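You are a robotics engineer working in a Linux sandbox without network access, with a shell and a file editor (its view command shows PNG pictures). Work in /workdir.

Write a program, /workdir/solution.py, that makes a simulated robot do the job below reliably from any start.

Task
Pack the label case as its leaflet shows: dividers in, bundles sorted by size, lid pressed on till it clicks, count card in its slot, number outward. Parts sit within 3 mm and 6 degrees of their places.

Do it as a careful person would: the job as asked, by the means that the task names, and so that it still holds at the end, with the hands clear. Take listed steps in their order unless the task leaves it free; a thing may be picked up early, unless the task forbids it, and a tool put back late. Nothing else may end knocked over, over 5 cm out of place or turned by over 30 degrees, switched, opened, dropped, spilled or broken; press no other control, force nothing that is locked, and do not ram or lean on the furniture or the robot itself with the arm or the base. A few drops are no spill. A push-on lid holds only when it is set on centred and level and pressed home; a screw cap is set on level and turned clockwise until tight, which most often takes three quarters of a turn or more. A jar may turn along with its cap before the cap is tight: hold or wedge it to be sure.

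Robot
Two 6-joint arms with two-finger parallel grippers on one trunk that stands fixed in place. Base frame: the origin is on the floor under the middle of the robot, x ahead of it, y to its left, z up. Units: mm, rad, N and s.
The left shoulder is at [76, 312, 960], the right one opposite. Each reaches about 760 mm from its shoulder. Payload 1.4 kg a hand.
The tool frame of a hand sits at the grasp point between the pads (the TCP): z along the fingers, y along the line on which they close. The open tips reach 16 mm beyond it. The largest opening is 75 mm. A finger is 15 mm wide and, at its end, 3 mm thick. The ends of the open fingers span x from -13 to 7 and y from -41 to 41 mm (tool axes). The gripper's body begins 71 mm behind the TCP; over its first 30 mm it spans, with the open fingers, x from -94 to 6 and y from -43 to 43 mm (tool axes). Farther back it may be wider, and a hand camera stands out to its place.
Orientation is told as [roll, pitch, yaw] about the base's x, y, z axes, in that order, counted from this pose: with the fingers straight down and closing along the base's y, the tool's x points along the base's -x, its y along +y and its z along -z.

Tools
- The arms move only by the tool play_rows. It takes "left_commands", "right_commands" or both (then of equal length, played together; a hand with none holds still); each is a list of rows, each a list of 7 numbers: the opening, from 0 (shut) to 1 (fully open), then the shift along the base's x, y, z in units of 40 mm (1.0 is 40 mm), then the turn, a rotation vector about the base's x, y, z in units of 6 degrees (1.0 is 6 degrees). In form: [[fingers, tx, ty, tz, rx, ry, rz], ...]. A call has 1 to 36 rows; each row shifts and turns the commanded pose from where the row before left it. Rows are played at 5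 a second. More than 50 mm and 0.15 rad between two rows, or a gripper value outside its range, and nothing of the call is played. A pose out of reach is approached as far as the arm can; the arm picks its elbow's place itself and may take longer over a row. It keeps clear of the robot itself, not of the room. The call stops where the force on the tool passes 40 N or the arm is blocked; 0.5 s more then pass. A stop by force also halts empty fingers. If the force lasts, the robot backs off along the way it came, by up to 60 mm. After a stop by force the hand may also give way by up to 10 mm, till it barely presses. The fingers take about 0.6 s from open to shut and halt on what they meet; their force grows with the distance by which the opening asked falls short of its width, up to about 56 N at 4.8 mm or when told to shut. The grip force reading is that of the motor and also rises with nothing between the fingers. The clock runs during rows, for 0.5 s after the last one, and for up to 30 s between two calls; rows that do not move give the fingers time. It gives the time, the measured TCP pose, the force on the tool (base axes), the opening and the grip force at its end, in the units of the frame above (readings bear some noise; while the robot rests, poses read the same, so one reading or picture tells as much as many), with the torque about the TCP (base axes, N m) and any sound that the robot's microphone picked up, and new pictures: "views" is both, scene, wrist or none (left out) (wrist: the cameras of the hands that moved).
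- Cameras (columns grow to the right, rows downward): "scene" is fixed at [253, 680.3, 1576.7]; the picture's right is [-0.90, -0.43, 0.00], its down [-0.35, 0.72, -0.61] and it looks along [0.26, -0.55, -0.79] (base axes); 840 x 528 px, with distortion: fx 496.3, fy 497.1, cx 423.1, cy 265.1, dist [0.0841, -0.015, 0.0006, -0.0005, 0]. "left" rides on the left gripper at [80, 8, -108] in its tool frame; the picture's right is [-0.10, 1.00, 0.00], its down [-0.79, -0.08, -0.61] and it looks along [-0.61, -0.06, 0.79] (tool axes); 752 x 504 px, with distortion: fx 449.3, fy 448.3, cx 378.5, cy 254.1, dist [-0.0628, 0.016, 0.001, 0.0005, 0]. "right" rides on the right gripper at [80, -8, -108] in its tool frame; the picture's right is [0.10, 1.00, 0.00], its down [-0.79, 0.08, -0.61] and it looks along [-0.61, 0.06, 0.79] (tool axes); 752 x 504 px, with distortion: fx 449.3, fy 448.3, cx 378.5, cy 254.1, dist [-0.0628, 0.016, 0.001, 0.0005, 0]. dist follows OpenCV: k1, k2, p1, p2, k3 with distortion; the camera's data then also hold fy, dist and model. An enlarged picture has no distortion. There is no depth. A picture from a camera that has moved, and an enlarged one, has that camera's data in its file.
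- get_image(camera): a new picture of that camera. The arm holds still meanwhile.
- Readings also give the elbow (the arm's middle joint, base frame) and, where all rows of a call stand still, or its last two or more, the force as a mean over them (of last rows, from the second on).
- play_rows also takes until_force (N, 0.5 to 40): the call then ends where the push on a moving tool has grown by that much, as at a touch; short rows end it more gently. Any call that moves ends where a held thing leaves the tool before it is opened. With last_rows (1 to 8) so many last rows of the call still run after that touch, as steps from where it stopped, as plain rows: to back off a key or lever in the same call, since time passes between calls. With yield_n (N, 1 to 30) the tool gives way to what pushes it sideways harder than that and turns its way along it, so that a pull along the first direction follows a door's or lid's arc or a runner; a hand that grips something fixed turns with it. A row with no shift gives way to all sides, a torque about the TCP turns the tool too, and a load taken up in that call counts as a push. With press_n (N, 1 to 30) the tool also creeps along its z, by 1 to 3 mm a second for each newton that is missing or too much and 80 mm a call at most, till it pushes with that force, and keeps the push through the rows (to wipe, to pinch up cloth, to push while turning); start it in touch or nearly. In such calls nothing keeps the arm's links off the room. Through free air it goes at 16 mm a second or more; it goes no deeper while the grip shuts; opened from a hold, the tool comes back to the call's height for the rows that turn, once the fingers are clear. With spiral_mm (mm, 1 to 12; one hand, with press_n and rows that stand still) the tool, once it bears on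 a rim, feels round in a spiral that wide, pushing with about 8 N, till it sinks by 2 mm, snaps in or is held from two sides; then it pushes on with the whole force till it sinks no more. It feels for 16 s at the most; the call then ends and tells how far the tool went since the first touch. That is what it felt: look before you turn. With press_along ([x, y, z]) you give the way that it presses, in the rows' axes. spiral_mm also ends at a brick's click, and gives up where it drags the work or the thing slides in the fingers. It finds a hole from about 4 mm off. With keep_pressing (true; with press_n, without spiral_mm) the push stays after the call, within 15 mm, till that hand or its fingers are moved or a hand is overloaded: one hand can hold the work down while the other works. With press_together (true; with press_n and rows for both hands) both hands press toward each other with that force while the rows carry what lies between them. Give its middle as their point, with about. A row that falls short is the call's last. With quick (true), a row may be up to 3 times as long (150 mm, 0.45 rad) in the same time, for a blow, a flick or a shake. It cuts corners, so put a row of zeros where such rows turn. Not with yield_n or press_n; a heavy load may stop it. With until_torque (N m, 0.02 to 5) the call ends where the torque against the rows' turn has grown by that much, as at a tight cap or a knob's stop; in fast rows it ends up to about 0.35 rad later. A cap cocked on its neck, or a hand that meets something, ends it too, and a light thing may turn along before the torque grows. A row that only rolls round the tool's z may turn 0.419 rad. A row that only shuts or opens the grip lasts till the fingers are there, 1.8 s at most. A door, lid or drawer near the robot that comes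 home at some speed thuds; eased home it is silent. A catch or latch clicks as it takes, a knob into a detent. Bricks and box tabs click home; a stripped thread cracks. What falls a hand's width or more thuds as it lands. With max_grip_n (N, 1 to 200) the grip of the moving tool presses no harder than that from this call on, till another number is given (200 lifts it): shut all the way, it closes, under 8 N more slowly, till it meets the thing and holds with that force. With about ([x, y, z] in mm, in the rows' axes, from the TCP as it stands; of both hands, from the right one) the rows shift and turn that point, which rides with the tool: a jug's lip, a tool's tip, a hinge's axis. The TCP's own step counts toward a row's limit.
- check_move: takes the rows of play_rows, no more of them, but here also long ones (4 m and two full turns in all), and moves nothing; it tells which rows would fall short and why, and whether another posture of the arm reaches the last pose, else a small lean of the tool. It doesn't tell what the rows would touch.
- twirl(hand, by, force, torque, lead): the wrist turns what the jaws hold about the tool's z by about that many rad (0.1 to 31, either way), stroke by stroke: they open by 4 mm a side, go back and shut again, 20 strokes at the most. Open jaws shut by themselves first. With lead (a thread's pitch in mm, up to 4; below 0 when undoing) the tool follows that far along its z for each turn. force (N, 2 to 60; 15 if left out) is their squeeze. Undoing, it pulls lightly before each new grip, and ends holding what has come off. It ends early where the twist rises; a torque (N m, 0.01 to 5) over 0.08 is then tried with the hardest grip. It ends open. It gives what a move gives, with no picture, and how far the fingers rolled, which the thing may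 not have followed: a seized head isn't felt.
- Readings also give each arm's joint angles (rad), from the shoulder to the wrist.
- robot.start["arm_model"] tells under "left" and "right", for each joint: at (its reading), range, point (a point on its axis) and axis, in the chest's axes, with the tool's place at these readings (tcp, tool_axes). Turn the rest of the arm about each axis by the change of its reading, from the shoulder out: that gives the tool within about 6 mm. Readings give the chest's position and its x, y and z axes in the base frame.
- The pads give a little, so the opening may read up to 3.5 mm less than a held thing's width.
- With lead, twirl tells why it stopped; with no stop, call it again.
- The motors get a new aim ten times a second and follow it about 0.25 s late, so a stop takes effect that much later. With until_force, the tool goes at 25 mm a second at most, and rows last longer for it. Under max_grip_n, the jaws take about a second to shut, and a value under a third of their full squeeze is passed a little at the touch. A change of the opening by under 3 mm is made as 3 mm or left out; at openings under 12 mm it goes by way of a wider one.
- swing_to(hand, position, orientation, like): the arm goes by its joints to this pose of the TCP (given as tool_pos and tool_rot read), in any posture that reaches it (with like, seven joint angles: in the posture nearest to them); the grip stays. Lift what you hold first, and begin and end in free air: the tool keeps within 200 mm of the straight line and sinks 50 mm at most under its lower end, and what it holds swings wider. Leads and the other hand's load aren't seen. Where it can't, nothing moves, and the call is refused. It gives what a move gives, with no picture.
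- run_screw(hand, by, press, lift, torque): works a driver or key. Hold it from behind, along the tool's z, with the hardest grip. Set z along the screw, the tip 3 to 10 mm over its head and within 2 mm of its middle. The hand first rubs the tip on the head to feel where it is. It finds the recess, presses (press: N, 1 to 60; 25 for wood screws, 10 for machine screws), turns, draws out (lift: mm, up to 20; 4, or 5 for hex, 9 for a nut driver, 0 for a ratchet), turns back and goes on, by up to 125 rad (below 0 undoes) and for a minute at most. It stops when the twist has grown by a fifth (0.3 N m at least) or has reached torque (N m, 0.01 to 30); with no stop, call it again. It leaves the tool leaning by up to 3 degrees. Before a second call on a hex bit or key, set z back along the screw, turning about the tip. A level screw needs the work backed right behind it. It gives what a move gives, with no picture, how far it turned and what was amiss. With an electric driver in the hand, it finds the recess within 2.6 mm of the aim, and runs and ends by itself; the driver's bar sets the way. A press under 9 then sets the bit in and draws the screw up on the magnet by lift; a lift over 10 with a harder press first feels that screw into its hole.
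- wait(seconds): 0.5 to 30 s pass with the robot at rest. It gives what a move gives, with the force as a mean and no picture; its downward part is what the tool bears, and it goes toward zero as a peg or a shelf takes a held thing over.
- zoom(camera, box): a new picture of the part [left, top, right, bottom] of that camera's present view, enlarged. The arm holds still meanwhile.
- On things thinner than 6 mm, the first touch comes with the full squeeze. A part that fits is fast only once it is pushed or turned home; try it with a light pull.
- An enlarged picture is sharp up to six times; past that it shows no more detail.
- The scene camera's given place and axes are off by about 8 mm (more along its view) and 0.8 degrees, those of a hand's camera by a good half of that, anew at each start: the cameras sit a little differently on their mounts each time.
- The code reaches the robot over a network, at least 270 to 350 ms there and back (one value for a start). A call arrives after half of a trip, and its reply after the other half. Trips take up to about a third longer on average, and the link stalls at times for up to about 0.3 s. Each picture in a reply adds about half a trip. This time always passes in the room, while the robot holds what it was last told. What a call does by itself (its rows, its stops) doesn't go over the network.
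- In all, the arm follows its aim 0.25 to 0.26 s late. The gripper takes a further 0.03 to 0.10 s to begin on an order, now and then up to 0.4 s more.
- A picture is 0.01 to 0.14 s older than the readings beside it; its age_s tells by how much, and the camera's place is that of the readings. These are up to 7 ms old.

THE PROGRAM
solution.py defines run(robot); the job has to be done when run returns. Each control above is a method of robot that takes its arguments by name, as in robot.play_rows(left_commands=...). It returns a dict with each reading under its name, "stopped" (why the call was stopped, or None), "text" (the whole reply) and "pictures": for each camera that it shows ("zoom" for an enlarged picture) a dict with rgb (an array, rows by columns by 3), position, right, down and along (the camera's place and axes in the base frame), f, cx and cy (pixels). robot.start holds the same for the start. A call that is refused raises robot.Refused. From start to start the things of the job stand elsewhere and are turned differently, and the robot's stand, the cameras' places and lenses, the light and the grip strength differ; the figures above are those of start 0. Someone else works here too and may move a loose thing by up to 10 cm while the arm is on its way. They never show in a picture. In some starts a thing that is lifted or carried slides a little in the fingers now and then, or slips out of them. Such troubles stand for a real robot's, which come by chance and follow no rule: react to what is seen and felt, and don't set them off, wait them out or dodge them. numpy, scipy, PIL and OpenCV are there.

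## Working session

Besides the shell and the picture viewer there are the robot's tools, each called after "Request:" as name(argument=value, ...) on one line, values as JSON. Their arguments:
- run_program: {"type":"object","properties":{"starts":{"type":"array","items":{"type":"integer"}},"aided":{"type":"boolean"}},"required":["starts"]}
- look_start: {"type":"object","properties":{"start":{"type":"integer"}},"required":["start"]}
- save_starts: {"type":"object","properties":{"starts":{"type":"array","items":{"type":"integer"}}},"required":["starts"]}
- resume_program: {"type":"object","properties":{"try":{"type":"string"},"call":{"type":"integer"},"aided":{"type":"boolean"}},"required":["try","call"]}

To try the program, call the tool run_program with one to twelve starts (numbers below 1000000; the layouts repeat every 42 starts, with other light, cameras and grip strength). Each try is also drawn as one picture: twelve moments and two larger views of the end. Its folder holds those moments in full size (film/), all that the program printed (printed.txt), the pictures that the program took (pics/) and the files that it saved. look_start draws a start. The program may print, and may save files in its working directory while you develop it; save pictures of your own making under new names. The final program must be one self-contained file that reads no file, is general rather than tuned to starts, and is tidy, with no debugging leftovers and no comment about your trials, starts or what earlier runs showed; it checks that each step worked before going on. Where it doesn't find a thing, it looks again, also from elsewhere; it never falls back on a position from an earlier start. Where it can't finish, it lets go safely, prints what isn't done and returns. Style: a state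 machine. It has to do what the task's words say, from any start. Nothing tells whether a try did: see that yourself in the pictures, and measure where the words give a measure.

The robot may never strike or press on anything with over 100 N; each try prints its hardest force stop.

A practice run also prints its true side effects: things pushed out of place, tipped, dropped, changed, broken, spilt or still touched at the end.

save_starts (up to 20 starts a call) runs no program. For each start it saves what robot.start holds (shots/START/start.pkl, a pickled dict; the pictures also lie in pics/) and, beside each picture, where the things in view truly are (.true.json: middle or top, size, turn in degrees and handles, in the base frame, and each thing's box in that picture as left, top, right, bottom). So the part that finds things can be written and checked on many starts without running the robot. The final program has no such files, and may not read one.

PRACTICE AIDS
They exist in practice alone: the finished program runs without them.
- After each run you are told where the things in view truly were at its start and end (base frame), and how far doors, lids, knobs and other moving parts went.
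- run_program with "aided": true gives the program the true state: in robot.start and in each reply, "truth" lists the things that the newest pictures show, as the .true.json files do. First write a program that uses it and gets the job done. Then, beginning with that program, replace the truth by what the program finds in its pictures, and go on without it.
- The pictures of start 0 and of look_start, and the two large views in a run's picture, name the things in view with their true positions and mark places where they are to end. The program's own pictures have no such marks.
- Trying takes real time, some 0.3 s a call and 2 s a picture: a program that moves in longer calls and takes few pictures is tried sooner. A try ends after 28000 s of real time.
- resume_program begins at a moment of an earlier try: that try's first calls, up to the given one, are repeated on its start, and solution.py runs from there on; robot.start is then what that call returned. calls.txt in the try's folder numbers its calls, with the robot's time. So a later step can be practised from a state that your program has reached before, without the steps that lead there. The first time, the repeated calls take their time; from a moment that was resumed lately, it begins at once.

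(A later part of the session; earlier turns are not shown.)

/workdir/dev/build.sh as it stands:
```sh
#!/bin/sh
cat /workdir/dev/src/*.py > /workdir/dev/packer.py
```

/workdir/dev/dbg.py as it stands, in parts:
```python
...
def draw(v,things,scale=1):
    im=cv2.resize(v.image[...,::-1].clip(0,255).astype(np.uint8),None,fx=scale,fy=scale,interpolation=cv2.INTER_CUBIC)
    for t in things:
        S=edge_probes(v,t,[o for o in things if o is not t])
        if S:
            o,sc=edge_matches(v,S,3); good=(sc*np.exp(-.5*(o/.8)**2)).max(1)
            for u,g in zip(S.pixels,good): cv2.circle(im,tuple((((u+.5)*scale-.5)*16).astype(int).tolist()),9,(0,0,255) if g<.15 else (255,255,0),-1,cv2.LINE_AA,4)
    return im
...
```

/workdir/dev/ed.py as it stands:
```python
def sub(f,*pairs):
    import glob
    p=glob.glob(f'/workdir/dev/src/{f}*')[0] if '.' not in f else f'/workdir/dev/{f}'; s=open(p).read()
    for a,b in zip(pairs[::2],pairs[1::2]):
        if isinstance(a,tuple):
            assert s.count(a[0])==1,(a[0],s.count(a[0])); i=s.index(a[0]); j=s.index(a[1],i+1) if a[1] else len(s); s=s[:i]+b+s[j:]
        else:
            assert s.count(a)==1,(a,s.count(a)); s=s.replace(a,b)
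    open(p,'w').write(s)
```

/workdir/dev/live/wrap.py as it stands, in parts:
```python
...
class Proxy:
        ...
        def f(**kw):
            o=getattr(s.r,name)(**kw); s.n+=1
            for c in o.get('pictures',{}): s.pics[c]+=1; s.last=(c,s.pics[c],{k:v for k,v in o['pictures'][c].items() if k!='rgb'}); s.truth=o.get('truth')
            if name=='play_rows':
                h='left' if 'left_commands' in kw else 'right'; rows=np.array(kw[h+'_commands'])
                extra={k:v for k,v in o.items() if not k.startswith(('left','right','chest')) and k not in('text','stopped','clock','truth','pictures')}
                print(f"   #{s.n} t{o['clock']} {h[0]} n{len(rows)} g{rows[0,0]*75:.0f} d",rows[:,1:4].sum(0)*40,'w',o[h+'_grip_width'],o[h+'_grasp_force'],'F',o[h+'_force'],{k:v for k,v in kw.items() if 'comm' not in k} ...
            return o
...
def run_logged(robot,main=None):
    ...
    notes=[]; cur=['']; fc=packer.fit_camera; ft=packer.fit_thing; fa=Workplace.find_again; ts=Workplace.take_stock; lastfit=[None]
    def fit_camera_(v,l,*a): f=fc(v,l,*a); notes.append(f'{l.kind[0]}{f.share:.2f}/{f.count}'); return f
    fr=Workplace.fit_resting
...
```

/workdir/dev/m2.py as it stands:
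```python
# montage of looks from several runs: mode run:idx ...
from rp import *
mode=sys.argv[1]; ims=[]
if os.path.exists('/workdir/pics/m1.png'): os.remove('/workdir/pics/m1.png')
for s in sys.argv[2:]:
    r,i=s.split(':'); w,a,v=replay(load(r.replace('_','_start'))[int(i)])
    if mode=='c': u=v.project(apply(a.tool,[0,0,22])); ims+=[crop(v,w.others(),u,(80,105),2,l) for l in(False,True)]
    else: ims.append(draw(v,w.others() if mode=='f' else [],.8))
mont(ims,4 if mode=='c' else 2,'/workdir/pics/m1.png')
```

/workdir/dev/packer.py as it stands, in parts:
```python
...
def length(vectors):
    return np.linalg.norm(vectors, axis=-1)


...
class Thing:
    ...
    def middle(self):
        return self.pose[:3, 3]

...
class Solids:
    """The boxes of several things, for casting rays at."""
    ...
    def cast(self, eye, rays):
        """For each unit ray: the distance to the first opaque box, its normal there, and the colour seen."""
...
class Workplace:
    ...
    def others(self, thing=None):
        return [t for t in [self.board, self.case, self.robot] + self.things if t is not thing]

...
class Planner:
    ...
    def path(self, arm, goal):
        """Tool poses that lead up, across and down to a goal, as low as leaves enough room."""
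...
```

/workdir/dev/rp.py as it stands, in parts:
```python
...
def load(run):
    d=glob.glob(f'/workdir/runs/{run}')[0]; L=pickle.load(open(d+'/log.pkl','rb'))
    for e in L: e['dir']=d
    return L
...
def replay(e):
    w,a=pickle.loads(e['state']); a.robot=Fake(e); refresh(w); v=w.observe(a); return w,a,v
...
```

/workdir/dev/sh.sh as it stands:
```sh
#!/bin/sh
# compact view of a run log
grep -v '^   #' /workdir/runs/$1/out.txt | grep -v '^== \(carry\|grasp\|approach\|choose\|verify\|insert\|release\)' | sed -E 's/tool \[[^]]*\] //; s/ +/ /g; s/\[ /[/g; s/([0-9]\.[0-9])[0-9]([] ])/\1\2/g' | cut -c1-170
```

Request:
run_program(starts=[1], aided=true)

```text
start 1: the program ran to its end; ended at 62 s after 41 calls; force stops 0; side effects: none; picture: runs/020_start1/film.png
truly, at the start (base frame, mm): divider middle [550.0, 295.0, 753.0], turned 0.0 degrees; divider middle [495.0, 295.0, 753.0], turned 0.0 degrees; xxl label bundle middle [342.0, 333.0, 752.0], turned 125.0 degrees; xxxl label bundle middle [351.0, 268.0, 752.0], turned -110.0 degrees; xl label bundle middle [308.0, 155.0, 752.0], turned -85.0 degrees; xxxl label bundle middle [272.0, 104.0, 752.0], turned -95.0 degrees; xxxl label bundle middle [316.0, -70.0, 752.0], turned -129.0 degrees; xxl label bundle middle [308.0, -125.0, 752.0], turned -99.0 degrees; xl label bundle middle [353.0, -269.0, 752.0], turned -135.0 degrees; xxxl label bundle middle [398.0, -144.0, 752.0], turned 76.0 degrees; xxl label bundle middle [476.0, -234.0, 752.0], turned -32.0 degrees; count card middle [440.0, 295.0, 760.0], turned -90.0 degrees; case lid middle [400.0, 50.0, 764.0], turned -90.0 degrees; l label bundle middle [308.0, 15.0, 752.0], turned -94.0 degrees; green work board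 middle [435.0, 50.0, 740.0], turned -90.0 degrees; label case middle [513.0, 50.0, 748.0], turned -90.0 degrees
truly, at the end (base frame, mm): divider middle [550.0, 294.0, 753.0], turned 0.0 degrees; divider middle [495.0, 295.0, 753.0], turned 0.0 degrees; xl label bundle middle [353.0, -269.0, 752.0], turned -135.0 degrees; xxxl label bundle middle [398.0, -144.0, 752.0], turned 76.0 degrees; xxl label bundle middle [476.0, -234.0, 752.0], turned -32.0 degrees; small square tray middle [370.0, -440.0, 741.0], turned -90.0 degrees; label case middle [513.0, 50.0, 748.0], turned -90.0 degrees; green work board middle [435.0, 50.0, 740.0], turned -90.0 degrees; spare label bundle middle [335.0, -328.0, 742.0], turned -84.0 degrees; thread reel middle [415.0, -330.0, 757.0], turned 90.0 degrees; overlock thread cone middle [685.0, 590.0, 784.0], turned -90.0 degrees; label case leaflet middle [901.0, 214.0, 863.0], turned -88.0 degrees; folded yellow t-shirt middle [575.0, -399.0, 761.0], turned -89.0 degrees; overlock thread cone middle [780.0, 590.0, 784.0], turned -90.0 degrees; folded yellow t-shirt middle [585.0, -395.0, 740.0], turned -91.0 degrees; square mast middle [547.0, 710.0, 840.0], turned -90.0 degrees
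  L10 #41 tool [ 21.09 244.09  70.  ] lag 0.1 case [-0.77 -0.13] -0.07 b0.84/275 c0.96/153 [0, 0, 0, 0, 0, 0, 0, 0, 0, 0, 0, 0, 0]
```

```bash
cd /workdir && grep -E 'g0 |^card|^divider|^[0-9.]+$' runs/020_start1/out.txt | cut -c1-200; python3 dev/m2.py r 020_1:3 020_1:4 020_1:6 020_1:7
```

```text
   #11 t23.1 l n2 g0 d [0. 0. 0.] w 42.8 51.2 F [0.2, 0.4, 0.0] {'max_grip_n': 200}  
card 200 clock: 23.1
   #12 t24.3 l n2 g0 d [0. 0. 0.] w 42.8 52.0 F [0.0, 0.2, 0.3]   
42.8
   #24 t39.9 l n2 g0 d [0. 0. 0.] w 45.0 52.0 F [-0.2, -0.6, 0.5] {'max_grip_n': 200}  
divider 200 clock: 39.9
   #25 t41.1 l n2 g0 d [0. 0. 0.] w 45.0 51.9 F [0.0, -0.1, 0.6]   
45.0
   #36 t56.0 l n2 g0 d [0. 0. 0.] w 45.6 8.1 F [2.0, -0.5, 2.1] {'max_grip_n': 12}  
divider 12 clock: 56.0
   #37 t57.2 l n2 g0 d [0. 0. 0.] w 45.6 8.7 F [1.9, -0.7, 1.8]   
45.6
```

View /workdir/pics/m1.png

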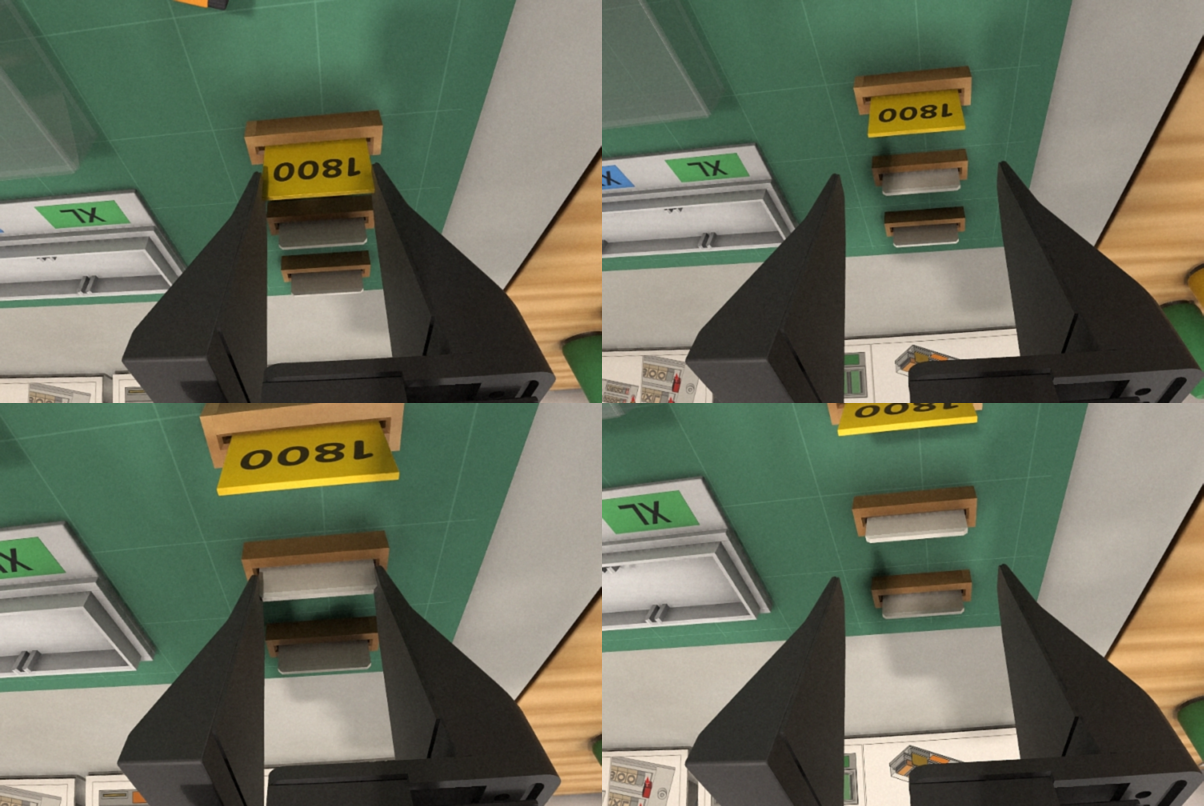

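```bash
cd /workdir && sh dev/sh.sh 019_start76 | awk '/PLAN step 12/{f=1} f' | head -40 | cut -c1-175
```

```text
PLAN step 12 card at [-88. 245. 20.] left w 2.0 gap 7.0 pack cost 2.7 grip [0. 24. 0.] skew 0 target [-52. -116. 24.] [-4. 0. 90.]
 L135 #410 lag 0.4 case [0.2 -1.3] -0.0 b0.74/611 c0.00/0
 again card True 0.78/37 at [-87.5 245.0 20. ] [0. -0. 90.] moved [-0.0 0. 0. ] [0. 0. 0.4] 
 L136 #416 lag 0.3 case [0.6 -2.0] -0.0 b1.00/64 c0.53/217 h0.57/21 h0.62/21 off [-0.2 0.1 33.3] [0.0 -0.3 -0.2] slide [0.1 0.1 0.3 ] 0.1
 L137 #418 lag -1.6 case [0.6 -2.0] -0.0 b1.00/60 c0.49/169 h0.76/21 h0.81/21 off [-1.4 -0.2 12.0] [-0.0 0.1 -0.0] slide [0.1 0.0 0.2] 0.1
== retry #418 real 920 cpu 82
 L138 #421 lag 0.2 case [0.6 -0.5] 0.0 b0.98/85 c0.74/792 h1.00/21 h1.00/16 off [-16.5 132.7 85.4] [33.3 -37.3 -97.7] slide [0.1 0.0 0.2] 0.1
 L139 #423 lag -0.5 case [0.6 -0.5] 0.0 b1.00/64 c0.36/182 h0.43/21 h0.74/19 off [0.6 0.6 31.6] [0.0 -0.2 0.1] slide [0.1 -0.0 0.2] 0.1
== retry #423 real 938 cpu 83
 L140 #426 lag -0.5 case [0.5 -0.3] -0.0 b0.99/84 c0.73/796 h1.00/21 h1.00/16 off [-14.3 135.4 84.2] [33.5 -37.0 -97.7] slide [0.1 0.0 0.2] 0.1
 L141 #428 lag 0.3 case [0.5 -0.3] -0.0 b1.00/64 c0.41/212 h0.29/21 h0.74/19 off [1.1 0.6 32.7] [0.0 -0.8 -0.0] slide [0.4 -0.0 0.4] 0.2
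== retry #428 real 959 cpu 83
 L142 #431 lag -0.5 case [0.5 -0.4] -0.0 b0.99/84 c0.73/794 h1.00/19 h1.00/16 off [-14.0 134.8 84.3] [33.2 -37.2 -98. ] slide [0.3 0. 0.4] 0.2
 L143 #433 lag -1.7 case [0.5 -0.4] -0.0 b1.00/64 c0.36/172 h0.47/19 h0.47/19 off [-0.1 1.8 30.7] [0.1 -0.0 0.0] slide [0.3 0.0 0.4] 0.2
== retry #433 real 982 cpu 84
 L144 #436 lag -1.3 case [0.6 -0.5] -0.0 b0.99/84 c0.73/800 h0.95/19 h0.93/15 off [-15.2 135.5 82.8] [33.5 -37.0 -97.8] slide [0.3 -0. 0.4] 0.2
 L145 #438 lag -0.1 case [0.5 -1.7 ] -0.0 b1.00/64 c0.50/206 h1.00/19 h1.00/22 off [-2.1 2.7 32.0] [0.4 -0.0 -0.1] slide [0.3 -0.0 0.4] 0.2
 L146 #440 lag 1.0 case [0.9 -2.8] -0.1 b1.00/62 c0.52/187 h0.79/19 h0.79/19 off [0.3 0.7 16.2] [-0.0 -0.2 0.0] slide [0.3 0.0 0.4] 0.2
 L147 #442 lag 0.3 case [0.9 -2.8] -0.1 b1.00/62 c0.48/189 h0.95/19 h0.95/19 off [0.2 0.1 14.9] [-0.1 -0.2 -0.0] slide [0.3 0.0 0.4] 0.2
== retry #442 real 1011 cpu 85
 L148 #445 lag -1.4 case [0.5 -1.4] 0.0 b0.99/84 c0.73/800 h1.00/19 h1.00/15 off [-14.8 135.9 83.0] [33.4 -37.0 -97.6] slide [0.3 -0. 0.4] 0.2
 L149 #447 lag -0.1 case [0.5 -1.4] 0.0 b1.00/64 c0.35/179 h0.63/19 h0.61/18 off [1.8 0.7 32.3] [0.0 -0.3 0.0] slide [0.4 -0.0 0.4] 0.2
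== retry #447 real 1033 cpu 85
 L150 #450 lag -0.5 case [0.6 -0.5] -0.0 b0.99/86 c0.74/795 h1.00/19 h1.00/15 off [-16.2 134.3 84.1] [33.1 -37.2 -97.9 ] slide [0.3 -0. 0.4] 0.2
 L151 #452 lag 1.8 case [0.6 -0.5] -0.0 b1.00/64 c0.34/186 h0.68/19 h0.61/18 off [0.0 1.6 33.8] [-0.0 -0.2 0.0] slide [0.3 -0.1 0.4] 0.2
== retry #452 real 1053 cpu 86
 L152 #455 lag -0.5 case [0.5 -0.7] -0.0 b0.99/85 c0.72/794 h1.00/19 h1.00/15 off [-15.1 134.8 84.3] [32.8 -37.3 -98.1] slide [0.3 -0. 0.4] 0.2
 L153 #457 lag -0.1 case [0.5 -0.7] -0.0 b1.00/64 c0.39/201 h0.79/19 h0.81/21 off [-0.8 0.9 31.7] [0.1 0.0 -0.2] slide [0.3 0.0 0.4] 0.3
== retry #457 real 1076 cpu 86
== put_back #458 real 1078 cpu 86
 L154 #460 lag 1.1 case [0.5 -0.7] -0.0 b0.70/594 c0.00/0 h0.65/20 h0.67/21 off [3.5 2.2 33.2] [0.3 -0.2 0.3] slide [0.3 0.0 0.4 ] 0.2
== set_down #460 real 1086 cpu 87
 L155 #462 lag 0.0 case [0.5 -0.7] -0.0 b0.72/543 c0.00/0 h0.84/19 h0.84/19 off [-0.0 0.4 16.0] [-0.1 -0.1 -0.1] slide [0.3 -0. 0.4] 0.2
 L156 #467 lag 5.8 case [0.5 -0.7] -0.0 b0.70/530 c0.00/0 h0.74/19 h0.68/19 off [1.7 0. 11.2] [-0.4 -0.3 -0.0] slide [0.3 0.0 0.4] 0.2
== retry #467 real 1098 cpu 87
 L157 #470 lag -0.6 case [0.5 -0.7] -0.0 b0.71/571 c0.00/0 h0.74/19 h0.67/15 off [1.8 0.0 29.5] [-0.1 -0.3 -0.1] slide [0.3 0.0 0.4] 0.2
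== set_down #470 real 1104 cpu 87
 L158 #472 lag 0.6 case [0.5 -0.7] -0.0 b0.71/537 c0.00/0 h0.79/19 h0.82/22 off [-0.7 -1.1 17.3] [-0.2 -0.2 -0.1 ] slide [0.3 -0.0 0.4] 0.2
 L159 #474 lag 0.2 case [0.5 -0.7] -0.0 b0.70/545 c0.00/0 h0.84/19 h0.79/19 off [0.5 -0.7 16.5] [-0.2 -0.3 -0.1] slide [0.3 0.0 0.4] 0.2
 L160 #476 lag 0.4 case [0.5 -0.7] -0.0 b0.70/545 c0.00/0 h0.79/19 h0.79/19 off [0.5 -0.7 16.5] [-0.2 -0.3 -0.1] slide [0.3 0.0 0.4] 0.2
```

```bash
cd /workdir && cat > dev/m3.py <<'F'
# one look, large, with overlay
from rp import *
ims=[]
if os.path.exists('/workdir/pics/m1.png'): os.remove('/workdir/pics/m1.png')
r,i=sys.argv[1].split(':'); w,a,v=replay(load(r.replace('_','_start'))[int(i)])
cv2.imwrite('/workdir/pics/m1.png',draw(v,w.others(),1.8))
F
python3 dev/m3.py 019_76:139
```

```text
(no output)
```

View /workdir/pics/m1.png

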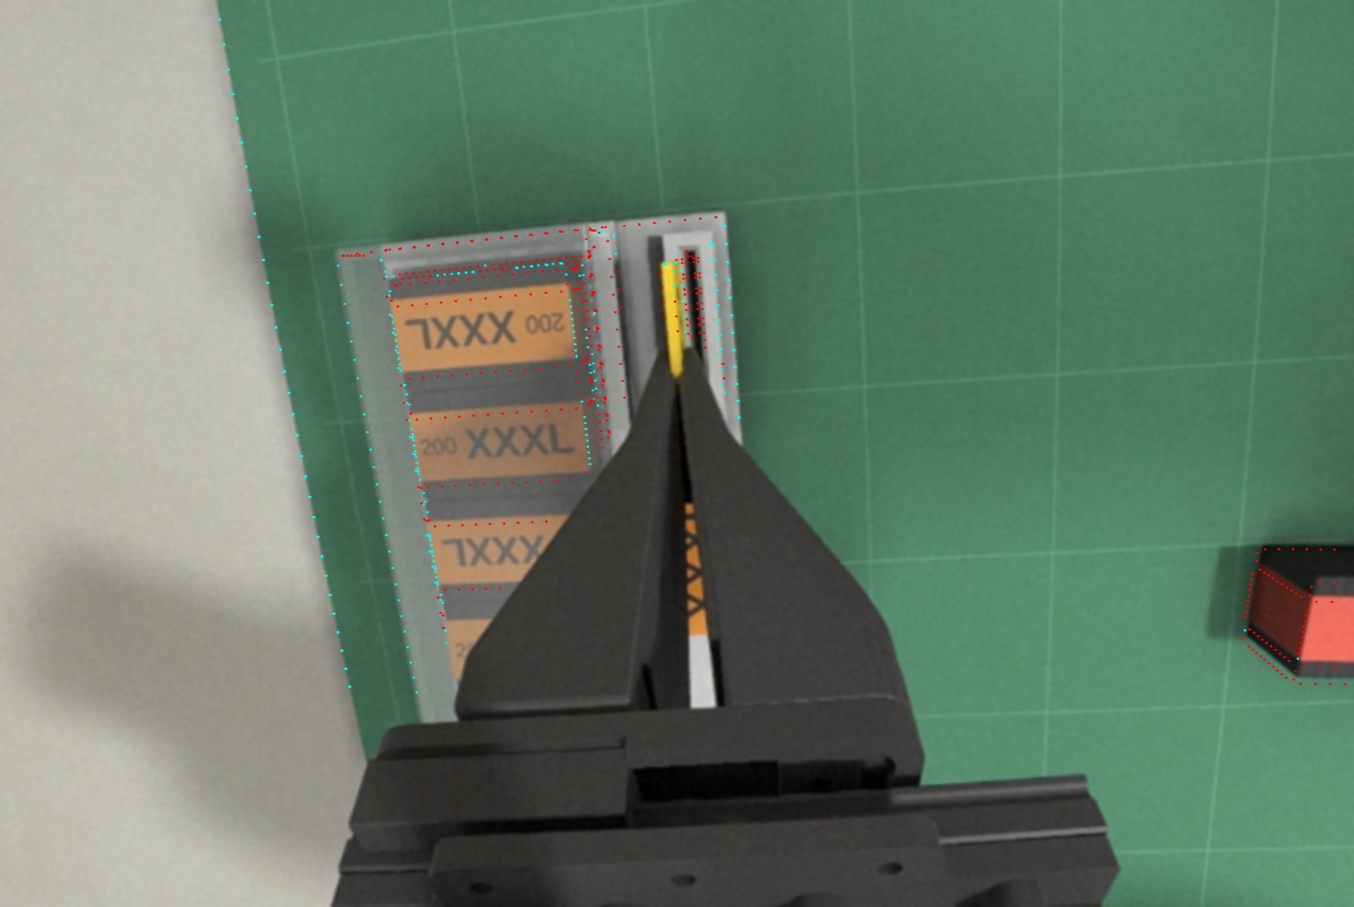

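```bash
cd /workdir/dev && cp -r src src_bak3 && python3 - <<'F'
from ed import sub
sub('20','''    """The boxes of several things, for casting rays at."""

    def __init__(self, things):''','''    """The boxes of several things, for casting rays at. A lid that is packed counts as opaque unless see_in is set."""

    def __init__(self, things, see_in=True):''',
'self.clear = np.concatenate([t.clear for t in things])','self.clear = np.concatenate([t.clear & (see_in or not t.packed) for t in things])')
sub('30','''    keep[keep] = solids.cast(view.eye, sight / length(sight)[:, None])[0] > length(sight) - 0.15
''','''    depths = Solids([thing] + others, thing.kind != "case").cast(view.eye, sight / length(sight)[:, None])[0]
    keep[keep] = depths > length(sight) - 0.15
''')
F
sh build.sh; cat > c1.py <<'F'
from rp import *
fc=packer.fit_camera; notes=[]
def fit_camera_(v,l,*a): f=fc(v,l,*a); notes.append(f'{f.share:.2f}/{f.count}') if l.kind=='case' else 0; return f
packer.fit_camera=fit_camera_
for run in sys.argv[1:]:
    L=load(run.replace('_','_start')); out=[]
    for i,e in enumerate(L):
        w,a=pickle.loads(e['state'])
        if w.held and w.held.kind=='card' and len(out)<9:
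            notes.clear(); w,a,v=replay(e); out.append(f'{i}:{notes[0]} {w.case.middle[0]:.1f},{w.case.middle[1]:.1f}')
    print(run,' | '.join(out))
F
python3 c1.py 019_76 019_42 019_67 019_95 017_49 017_53 017_57 017_60 017_62 017_64 017_65 017_66 2>&1 | cut -c1-250
```

```text
019_76 136:0.70/113 0.8,-0.2 | 137:0.74/90 0.4,-0.5 | 138:0.81/379 0.7,-0.6 | 139:0.67/89 0.6,-1.5 | 140:0.83/383 0.6,-0.4 | 141:0.63/91 0.7,-1.6 | 142:0.82/380 0.6,-0.5 | 143:0.78/73 0.8,-0.6 | 144:0.82/384 0.6,-0.5
019_42 147:0.78/85 -121.1,60.7 | 148:0.77/414 -121.4,61.1 | 149:0.77/96 -121.0,60.0 | 150:0.79/111 -121.0,59.4 | 151:0.92/119 -121.1,58.7 | 152:0.77/105 -121.0,58.9
019_67 139:0.86/50 -59.5,59.4 | 140:0.65/46 -58.9,59.5 | 141:0.90/70 -58.7,60.0 | 142:0.86/65 -58.6,59.9 | 143:0.92/61 -58.7,59.9
019_95 159:0.80/98 -90.5,56.1 | 160:0.83/113 -90.1,56.1 | 161:0.93/87 -90.2,56.0
017_49 160:0.77/142 -0.5,-0.0 | 161:0.79/207 -0.5,-1.6 | 162:0.76/232 -0.3,-2.2 | 163:0.76/231 -0.3,-2.4 | 164:0.76/236 -0.4,-2.6 | 165:0.78/219 -0.5,-1.6 | 166:0.74/242 -0.2,-1.0 | 167:0.76/188 -0.4,0.3 | 168:0.77/222 -0.3,-1.0
017_53 
017_57 
017_60 
017_62 129:0.78/130 -0.1,-0.7 | 130:0.88/153 0.1,-0.3 | 131:0.85/156 0.1,-0.4 | 132:0.73/161 0.1,-0.7
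017_64 138:0.83/94 -0.9,0.4 | 139:0.91/143 -0.8,0.2 | 140:0.91/111 -0.9,0.2 | 141:0.84/99 -0.9,0.2 | 142:0.86/111 -1.0,0.1 | 143:0.89/114 -0.9,0.2
017_65 152:0.92/72 0.3,0.1 | 153:0.89/133 0.2,0.4 | 154:0.73/113 0.2,0.5 | 155:0.92/138 0.4,0.5 | 156:0.75/137 0.3,0.1
017_66 
```

```bash
cd /workdir && sh dev/sh.sh 019_start95 | grep -E '^(PLAN|== | new| again)' | awk '/PLAN step 4/{exit} {print}' | sed -E 's/ real.*//' | cut -c1-170
```

```text
== locate #0
== survey #0
 new xxl [-31.5 -292.9 11.9] [0. -0. 116.] True ERR [0.1 0.1 -0. ]
 new lid [-127.2 0.1 12.2 ] [0. -0. 0.] False ERR [0.4 0.1 0.2]
== survey #3
 new xxxl [98.1 -362.4 9.8] [-164. 1. -178.] True ERR [248.7 -162.5 -2.2]
== survey #5
 new xxl [-209.4 -179.2 12.0] [-0. 0. 42.] True ERR [0.2 0.7 0. ]
 new xxxl [-225.3 -104.1 12. ] [-0. 0. 7.] True ERR [0.3 0.8 -0. ]
 new xxxl [-150.2 -199.4 12. ] [0. -0. -102.] True ERR [0.4 0.5 -0. ]
 new xxxl [-202.3 16.0 10.0] [1. -0. 10.] False ERR [1.2 3.1 -1.9]
 new red [-219.3 -34.0 12. ] [0. -0. 176.] False ERR [0.2 0.9 0. ]
 new purple [-192.1 -377.9 2. ] [-0. 0. 6.] False ERR [0.4 0.1 -0. ]
== survey #7
 new xl [-219.4 105.3 11.9] [-0. 0. 5.] True ERR [0.2 0.4 -0. ]
== survey #9
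 new card [-87.7 244.9 20. ] [-0. 0. 90.] True ERR [-0.2 -0. 0. ]
 new divider [-32.7 245.1 13. ] [0. -0. 90.] False ERR [-0.2 0.1 0. ]
 new divider [21.9 245.1 13. ] [0. -0. 90.] False ERR [-0.4 0.1 0. ]
== survey #12
 new xxl [-217.5 290.9 11.9] [-0. -0. 16.] True ERR [0.1 -0. -0. ]
== survey #14
 new xxxl [-253.5 229.7 12. ] [0. 0. 9.] False ERR [0.1 0.7 -0. ]
== read_print #16
PLAN step 0 divider at [-33. 245. 13.] left w 2.4 gap 7.0 pack cost 2.5 grip [0. -33. 0.] skew 0 target [-0. -20. 17.] [0. 0. -0.]
 again divider True 0.61/80 at [-32.5 244.9 13. ] [0. -0. 90.] moved [0.1 -0. 0. ] [0. 0. 0.2] ERR [0.1 -0.1 0. ]
 again divider True 0.82/49 at [-0.3 -20.5 16.9] [-0. 0. -1.] moved [0.2 0.1 -0.0] [-0.1 0.1 -0.9] ERR [1.3 -0.5 -0. ]
== read_print #37
PLAN step 1 divider at [22. 245. 13.] left w 2.4 gap 7.0 pack cost 1.7 grip [0. -21. 180.] skew 6 target [0. 77. 17.] [0. 0. 180.]
 again divider True 0.69/77 at [22.1 245.1 13. ] [0. -0. 90.] moved [0.1 0. 0. ] [-0. 0.1 -0.4] ERR [-0.3 0.1 0. ]
 again divider True 0.65/48 at [-0.0 77.3 17.0] [-0. -0. 1.] moved [0.6 0.4 0.0] [-0. -0. 0.7] ERR [1.6 0.3 0. ]
== read_print #66
PLAN step 2 xl at [-219. 105. 12.] left w 27.8 gap 7.0 pack cost 2.2 grip [0. -21. 0.] skew 0 target [0. 97. 16.] [0. 0. -0.]
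 again xl True 1.00/148 at [-219.2 104.7 11.9] [-0. -0. 5.] moved [0.1 -0.6 -0.0] [0. -0.1 0.1] ERR [0.3 -0.3 -0. ]
 again xl True 0.89/102 at [-1.8 96.3 15.9] [0. -0. 0.] moved [-1.2 -0.2 -0.0] [0. -0. -0.] ERR [-0.2 -0.6 -0. ]
== search #96
== search #111
 again xxxl False 0.20/100 at [98.1 -362.4 9.8] [-164. 1. -178.] moved [0. 0. 0.] [0. 0. 0.] ERR [248.7 -162.5 -2.2]
== search #127
 new xl [-284.3 -255.3 3.9 ] [90. 0. 72.] False ERR [0.2 -0.4 -0.1]
== read_print #134
 again xl True 0.81/114 at [-284.2 -254.8 3.9 ] [-90. 0. 72.] moved [0.1 0.5 0.0] [54.3 171.5 -0.1] ERR [0.3 0.1 -0.1]
== read_print #137
PLAN step 3 xl at [-284. -255. 4.] right w 44.8 gap 7.0 relay cost 9.8 grip [90. 90. 0.] skew 0 target [-202. -265. 14.] [-90. 0. 20.]
 again xl True 0.80/127 at [-284.2 -254.6 3.9] [-90. -0. 72.] moved [0.0 0.1 0.0] [0.1 0.1 0. ] ERR [0.4 0.3 -0.1]
== set_down #146
 again xl True 0.97/120 at [-201.9 -265.4 13.9] [-90. -0. 20.] moved [-0.1 0.1 0.0] [-0. -0.1 0. ] ERR [0.6 -0.4 -0.1]
== read_print #155
PLAN step 3 xl at [-202. -265. 14.] left w 44.8 gap 7.0 relay cost 6.2 grip [0. 50. -90.] skew 0 target [-163. 214. 15.] [-14. 0. -40.]
 again xl True 0.79/131 at [-201.6 -265.8 13.9] [-90. 0. 20.] moved [0.2 -0.4 0.0] [0.2 0.2 -0.1] ERR [0.9 -0.9 -0. ]
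== set_down #164
 again xl True 0.75/80 at [-165.5 211.2 12.0] [0. 0. -40.] moved [-1.9 -2.8 0.0] [0. 0. 0.1] ERR [0.1 -0.8 0. ]
== read_print #173
PLAN step 3 xl at [-166. 211. 12.] left w 27.8 gap 7.0 pack cost 1.3 grip [0. -18. 0.] skew 0 target [-0. 125. 16.] [0. 0. 0.]
 again xl True 0.99/144 at [-165.5 211.2 11.9] [-0. -0. -40.] moved [-0.0 0.0 -0.0] [-0.1 -0.1 0. ] ERR [0. -0.8 -0. ]
== recover #180
== search #181
 new xl [-118.6 195.2 11.9] [0. 0. 150.] True ERR [-0. -0.8 -0. ]
== read_print #183
PLAN step 3 xl at [-119. 195. 12.] left w 27.8 gap 7.0 pack cost 1.4 grip [0. -18. 180.] skew 0 target [0. 125. 16.] [0. 0. 180.]
 again xl True 0.96/144 at [-118.6 195.4 11.9] [-0. 0. 150.] moved [-0. 0.2 -0.0] [-0.1 -0.2 -0.1] ERR [-0. -0.6 -0. ]
 again xl True 0.83/101 at [-0.4 124.9 15.9] [0. -0. 0.] moved [0.2 -0.0 -0.0] [0. -0. -0.] ERR [0.1 -0. -0. ]
== read_print #206
```

```bash
cd /workdir && for d in runs/*/; do [ -f $d/out.txt ] && awk -v d=$d '/^PLAN/{k=$4; s=$3} /^== grasp/{n++} /^== /{if($2=="recover")printf "%s: %s step %s grasp#%d after %s\n", d,k,s,n,p; p=$2}' $d/out.txt; done; echo; for d in runs/*/; do [ -f $d/out.txt ] && grep -c '^== grasp' $d/out.txt; done | tr '\n' ' '; grep -h 'STOP' runs/01[5-9]*/out.txt | sed -E 's/.*STOP//; s/[0-9.]+/N/g' | cut -c1-140 | sort | uniq -c
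```

```text
runs/019_start44/: xxl step 4 grasp#9 after carry
runs/019_start95/: xl step 3 grasp#6 after carry

0 0 0 0 0 5 3 5 3 15 1 0 1 5 8 1 1 14 3 2 1 18 10 16 23 15 15 15 6 14 11 7 12 18 18 2 19 16 18 0       8  stopped in row N (left hand): the force on the tool passed its limit at N N (the readings are from after the stop); the commanded pose is n
      2  stopped in row N (left hand): the held thing left the tool; the commanded pose is now the measured one EXTRA {'stopped in row N (left hand)
      1  stopped in row N (right hand): the force on the tool passed its limit at N N (the readings are from after the stop); the commanded pose is 
```

```bash
cd /workdir && for r in 019_start44 019_start95; do grep -B9 '^== recover' runs/$r/out.txt | sed -E 's/ +/ /g' | cut -c1-210; done; grep -h -B3 'force on the tool passed' runs/01[79]*/out.txt | sed -E 's/ +/ /g; s/\(the readings.*//' | cut -c1-200 | grep -E 'STOP|==' 
```

```text
 again xxl True 0.90/154 at [-253.45 244.81 11.91] [ -0. 0. 159.] moved [ 0.05 -0.23 -0.08] [-0.1 -0.2 0.1] ERR [ 0.1 -0.2 -0.1]
== grasp #212 real 490 cpu 40
 #213 t353.8 l n2 g42 d [ 0.67 -0.46 -10.2 ] w 41.8 0.0 F [-0.6, -0.2, 1.1] 
 #214 t355.4 l n4 g42 d [ -0.28 -0.15 -22.01] w 41.8 0.0 F [0.2, -0.3, 1.3] {'until_force': 15} 
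 #215 t356.4 l n1 g42 d [-0.03 0.18 -0.4 ] w 41.8 0.1 F [-2.0, 1.0, 0.8] {'until_force': 15} 
 #216 t358.2 l n2 g0 d [0. 0. 0.] w 26.9 33.3 F [-0.1, 0.3, 1.6] {'max_grip_n': 35} 
 #217 t359.8 l n4 g0 d [-0.63 -0.58 18.29] w 26.9 32.9 F [0.4, 0.7, -2.2] 
== carry #217 real 497 cpu 40
 #218 t362.1 l n17 g0 d [ 201.79 -128.55 20.32] w 0.0 25.4 F [-0.1, -0.1, -1.2] STOP stopped in row 5 (left hand): the held thing left the tool; the commanded pose is now the measured one EXTRA {'stopped in row
== recover #218 real 499 cpu 40
 L60 #175 tool [-167.95 212.11 64.29] lag -0.1 case [-1.48 1.29] 0.26 b0.60/440 c0.89/193
 again xl True 0.99/144 at [-165.59 211.22 11.97] [ -0. -0. -40.] moved [-0.09 0.02 -0.04] [-0.1 -0.1 0. ] ERR [ 0. -0.8 -0. ]
== grasp #175 real 496 cpu 71
 #176 t362.8 l n2 g42 d [-0.62 0.96 -8.83] w 41.6 0.1 F [-0.8, -0.2, 1.4] 
 #177 t364.5 l n4 g42 d [ -0.15 -0.08 -22.44] w 41.6 0.1 F [-0.5, 0.2, 0.1] {'until_force': 15} 
 #178 t366.4 l n2 g0 d [0. 0. 0.] w 26.9 32.2 F [-0.1, -0.4, 1.0] {'max_grip_n': 35} 
 #179 t368.0 l n4 g0 d [-0.56 -0.03 18.76] w 26.9 32.2 F [3.0, -0.5, -2.7] 
== carry #179 real 504 cpu 71
 #180 t370.5 l n13 g0 d [162.85 -87.51 19.49] w 0.0 41.0 F [2.1, -0.7, -0.5] STOP stopped in row 6 (left hand): the held thing left the tool; the commanded pose is now the measured one EXTRA {'stopped in row 6 
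== recover #180 real 506 cpu 71
== release #481 real 1313 cpu 76
 #482 t734.1 r n2 g61 d [0. 0. 0.] w 64.8 0.2 F [-0.1, -1.3, 5.0] STOP stopped in row 1 (right hand): the force on the tool passed its limit at 40 N 
== back_away #48 real 168 cpu 12
 #49 t98.8 l n4 g16 d [-2.07 0.02 29.92] w 16.8 0.0 F [2.8, -0.4, -1.9] STOP stopped in row 4 (left hand): the force on the tool passed its limit at 40 N 
== release #418 real 1081 cpu 48
 #419 t615.6 l n2 g61 d [0. 0. 0.] w 64.9 0.1 F [0.5, 0.4, 2.2] STOP stopped in row 1 (left hand): the force on the tool passed its limit at 40 N 
 #389 t583.5 l n4 g0 d [ -4.66 2.18 -14.16] w 0.8 56.5 F [-3.3, 3.0, 13.2] STOP stopped in row 3 (left hand): the force on the tool passed its limit at 44 N 
 #403 t602.3 l n6 g0 d [ -9.87 10.96 -13.64] w 0.8 56.5 F [-4.1, 4.5, 11.4] STOP stopped in row 3 (left hand): the force on the tool passed its limit at 41 N 
== insert #414 real 1180 cpu 53
 #417 t623.0 l n7 g0 d [-12. 15.83 -13.74] w 0.8 56.8 F [-3.4, 3.3, 10.4] STOP stopped in row 3 (left hand): the force on the tool passed its limit at 44 N 
 #423 t635.4 l n9 g0 d [-19.35 22.64 -13.71] w 0.8 56.8 F [-4.5, 2.9, 12.6] STOP stopped in row 9 (left hand): the force on the tool passed its limit at 42 N 
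== release #453 real 1094 cpu 101
 #454 t746.9 l n2 g61 d [0. 0. 0.] w 64.9 0.0 F [1.8, -3.0, 7.1] STOP stopped in row 1 (left hand): the force on the tool passed its limit at 40 N 
```

```bash
cd /workdir && for r in 019_start42 019_start67 019_start76 019_start95 017_start49 017_start62; do grep -A5 'press_n' runs/$r/out.txt | grep -v '^==' | sed -E 's/ +/ /g; s/\(the readings.*//; s/\{.press_n.*\]\}//' | cut -c1-170; echo; done
```

```text
 #452 t618.8 l n15 g0 d [0. 0. 0.] w 55.1 55.6 F [-3.7, 2.0, 26.3]  EXTRA {'heard': 'snap'}
 #453 t620.0 l n2 g0 d [0. 0. 0.] w 55.1 56.4 F [-4.5, 1.7, 25.8] 
 #454 t621.4 l n2 g61 d [0. 0. 0.] w 61.5 1.5 F [-0.6, -0.7, 18.5] 
 #455 t622.6 l n2 g61 d [2.04 0.12 8.97] w 61.2 0.9 F [-6.5, 3.6, 7.5] 
 #456 t623.9 l n2 g61 d [ 0.12 0.19 34.98] w 61.2 0.0 F [-5.2, 3.2, -1.2] 

 #429 t664.9 l n15 g0 d [0. 0. 0.] w 55.3 58.8 F [-10.8, 4.3, 25.2]  EXTRA {'heard': 'snap'}
 #430 t666.1 l n2 g0 d [0. 0. 0.] w 55.3 59.0 F [-9.5, 5.3, 25.5] 
 #431 t667.5 l n2 g61 d [0. 0. 0.] w 61.4 0.6 F [-3.3, -0.4, 17.1] 
 #432 t668.8 l n2 g61 d [ 2.42 -1.47 9.85] w 61.4 0.7 F [-0.7, -2.9, 10.9] 
 #433 t670.0 l n2 g61 d [ 0.1 0.35 34.95] w 61.4 0.1 F [-2.9, 1.6, 0.6] 

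 #403 t617.6 l n15 g0 d [0. 0. 0.] w 55.2 55.8 F [-11.6, 4.2, 25.1]  EXTRA {'heard': 'snap'}
 #404 t618.8 l n2 g0 d [0. 0. 0.] w 55.2 55.7 F [-10.9, 4.0, 24.7] 
 #405 t621.0 l n2 g61 d [0. 0. 0.] w 61.1 0.1 F [-1.6, 0.1, -0.1] 
 #406 t622.7 l n4 g61 d [ 2.03 0.17 20.08] w 61.1 0.0 F [-1.6, 1.1, -0.5] 
 #407 t623.9 l n2 g61 d [ 0.09 0.06 34.96] w 61.1 0.0 F [-1.9, 1.1, -1.0] 

 #452 t744.4 l n15 g0 d [0. 0. 0.] w 55.2 53.9 F [-8.6, 4.6, 25.9]  EXTRA {'heard': 'snap'}
 #453 t745.7 l n2 g0 d [0. 0. 0.] w 55.2 54.0 F [-8.7, 4.4, 26.0] 
 #454 t746.9 l n2 g61 d [0. 0. 0.] w 64.9 0.0 F [1.8, -3.0, 7.1] STOP stopped in row 1 (left hand): the force on the tool passed its limit at 40 N 
 #455 t748.3 l n3 g61 d [-0.05 0.13 14.98] w 60.9 0.0 F [-0.4, 0.8, -1.2] EXTRA {'stops so far': '1, the hardest at 40 N'}
 #456 t749.6 l n2 g61 d [-0.07 0.27 34.99] w 60.9 0.1 F [6.7, -4.1, -0.3] EXTRA {'stops so far': '1, the hardest at 40 N'}

 #480 t731.8 r n15 g0 d [0. 0. 0.] w 55.2 50.3 F [-4.7, -3.6, 25.8]  EXTRA {'heard': 'snap'}
 #481 t733.0 r n2 g0 d [0. 0. 0.] w 55.2 49.2 F [-3.5, -3.4, 25.3] 
 #482 t734.1 r n2 g61 d [0. 0. 0.] w 64.8 0.2 F [-0.1, -1.3, 5.0] STOP stopped in row 1 (right hand): the force on the tool passed its limit at 40 N 
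 #483 t735.5 r n3 g61 d [-0. -0.08 14.98] w 60.8 0.0 F [1.9, 1.4, 0.0] EXTRA {'stops so far': '1, the hardest at 40 N'}
 #484 t736.8 r n2 g61 d [-1.01 -1.19 31.85] w 60.8 0.1 F [-2.0, -1.0, 0.1] EXTRA {'stops so far': '1, the hardest at 40 N'}

 #393 t602.1 l n15 g0 d [0. 0. 0.] w 55.3 56.9 F [-5.1, 1.8, 25.9]  EXTRA {'heard': 'snap'}
 #394 t603.4 l n2 g0 d [0. 0. 0.] w 55.3 58.2 F [-5.5, 1.7, 25.0] 
 #395 t605.0 l n2 g61 d [0. 0. 0.] w 62.3 5.0 F [-5.6, 2.1, 16.0] 
 #396 t606.3 l n2 g61 d [ 1.9 -1.23 8.89] w 61.7 2.9 F [-7.5, 3.3, 6.9] 
 #397 t607.5 l n2 g61 d [ 0.02 0.22 34.98] w 61.2 0.0 F [-3.6, 1.3, -1.8] 
```

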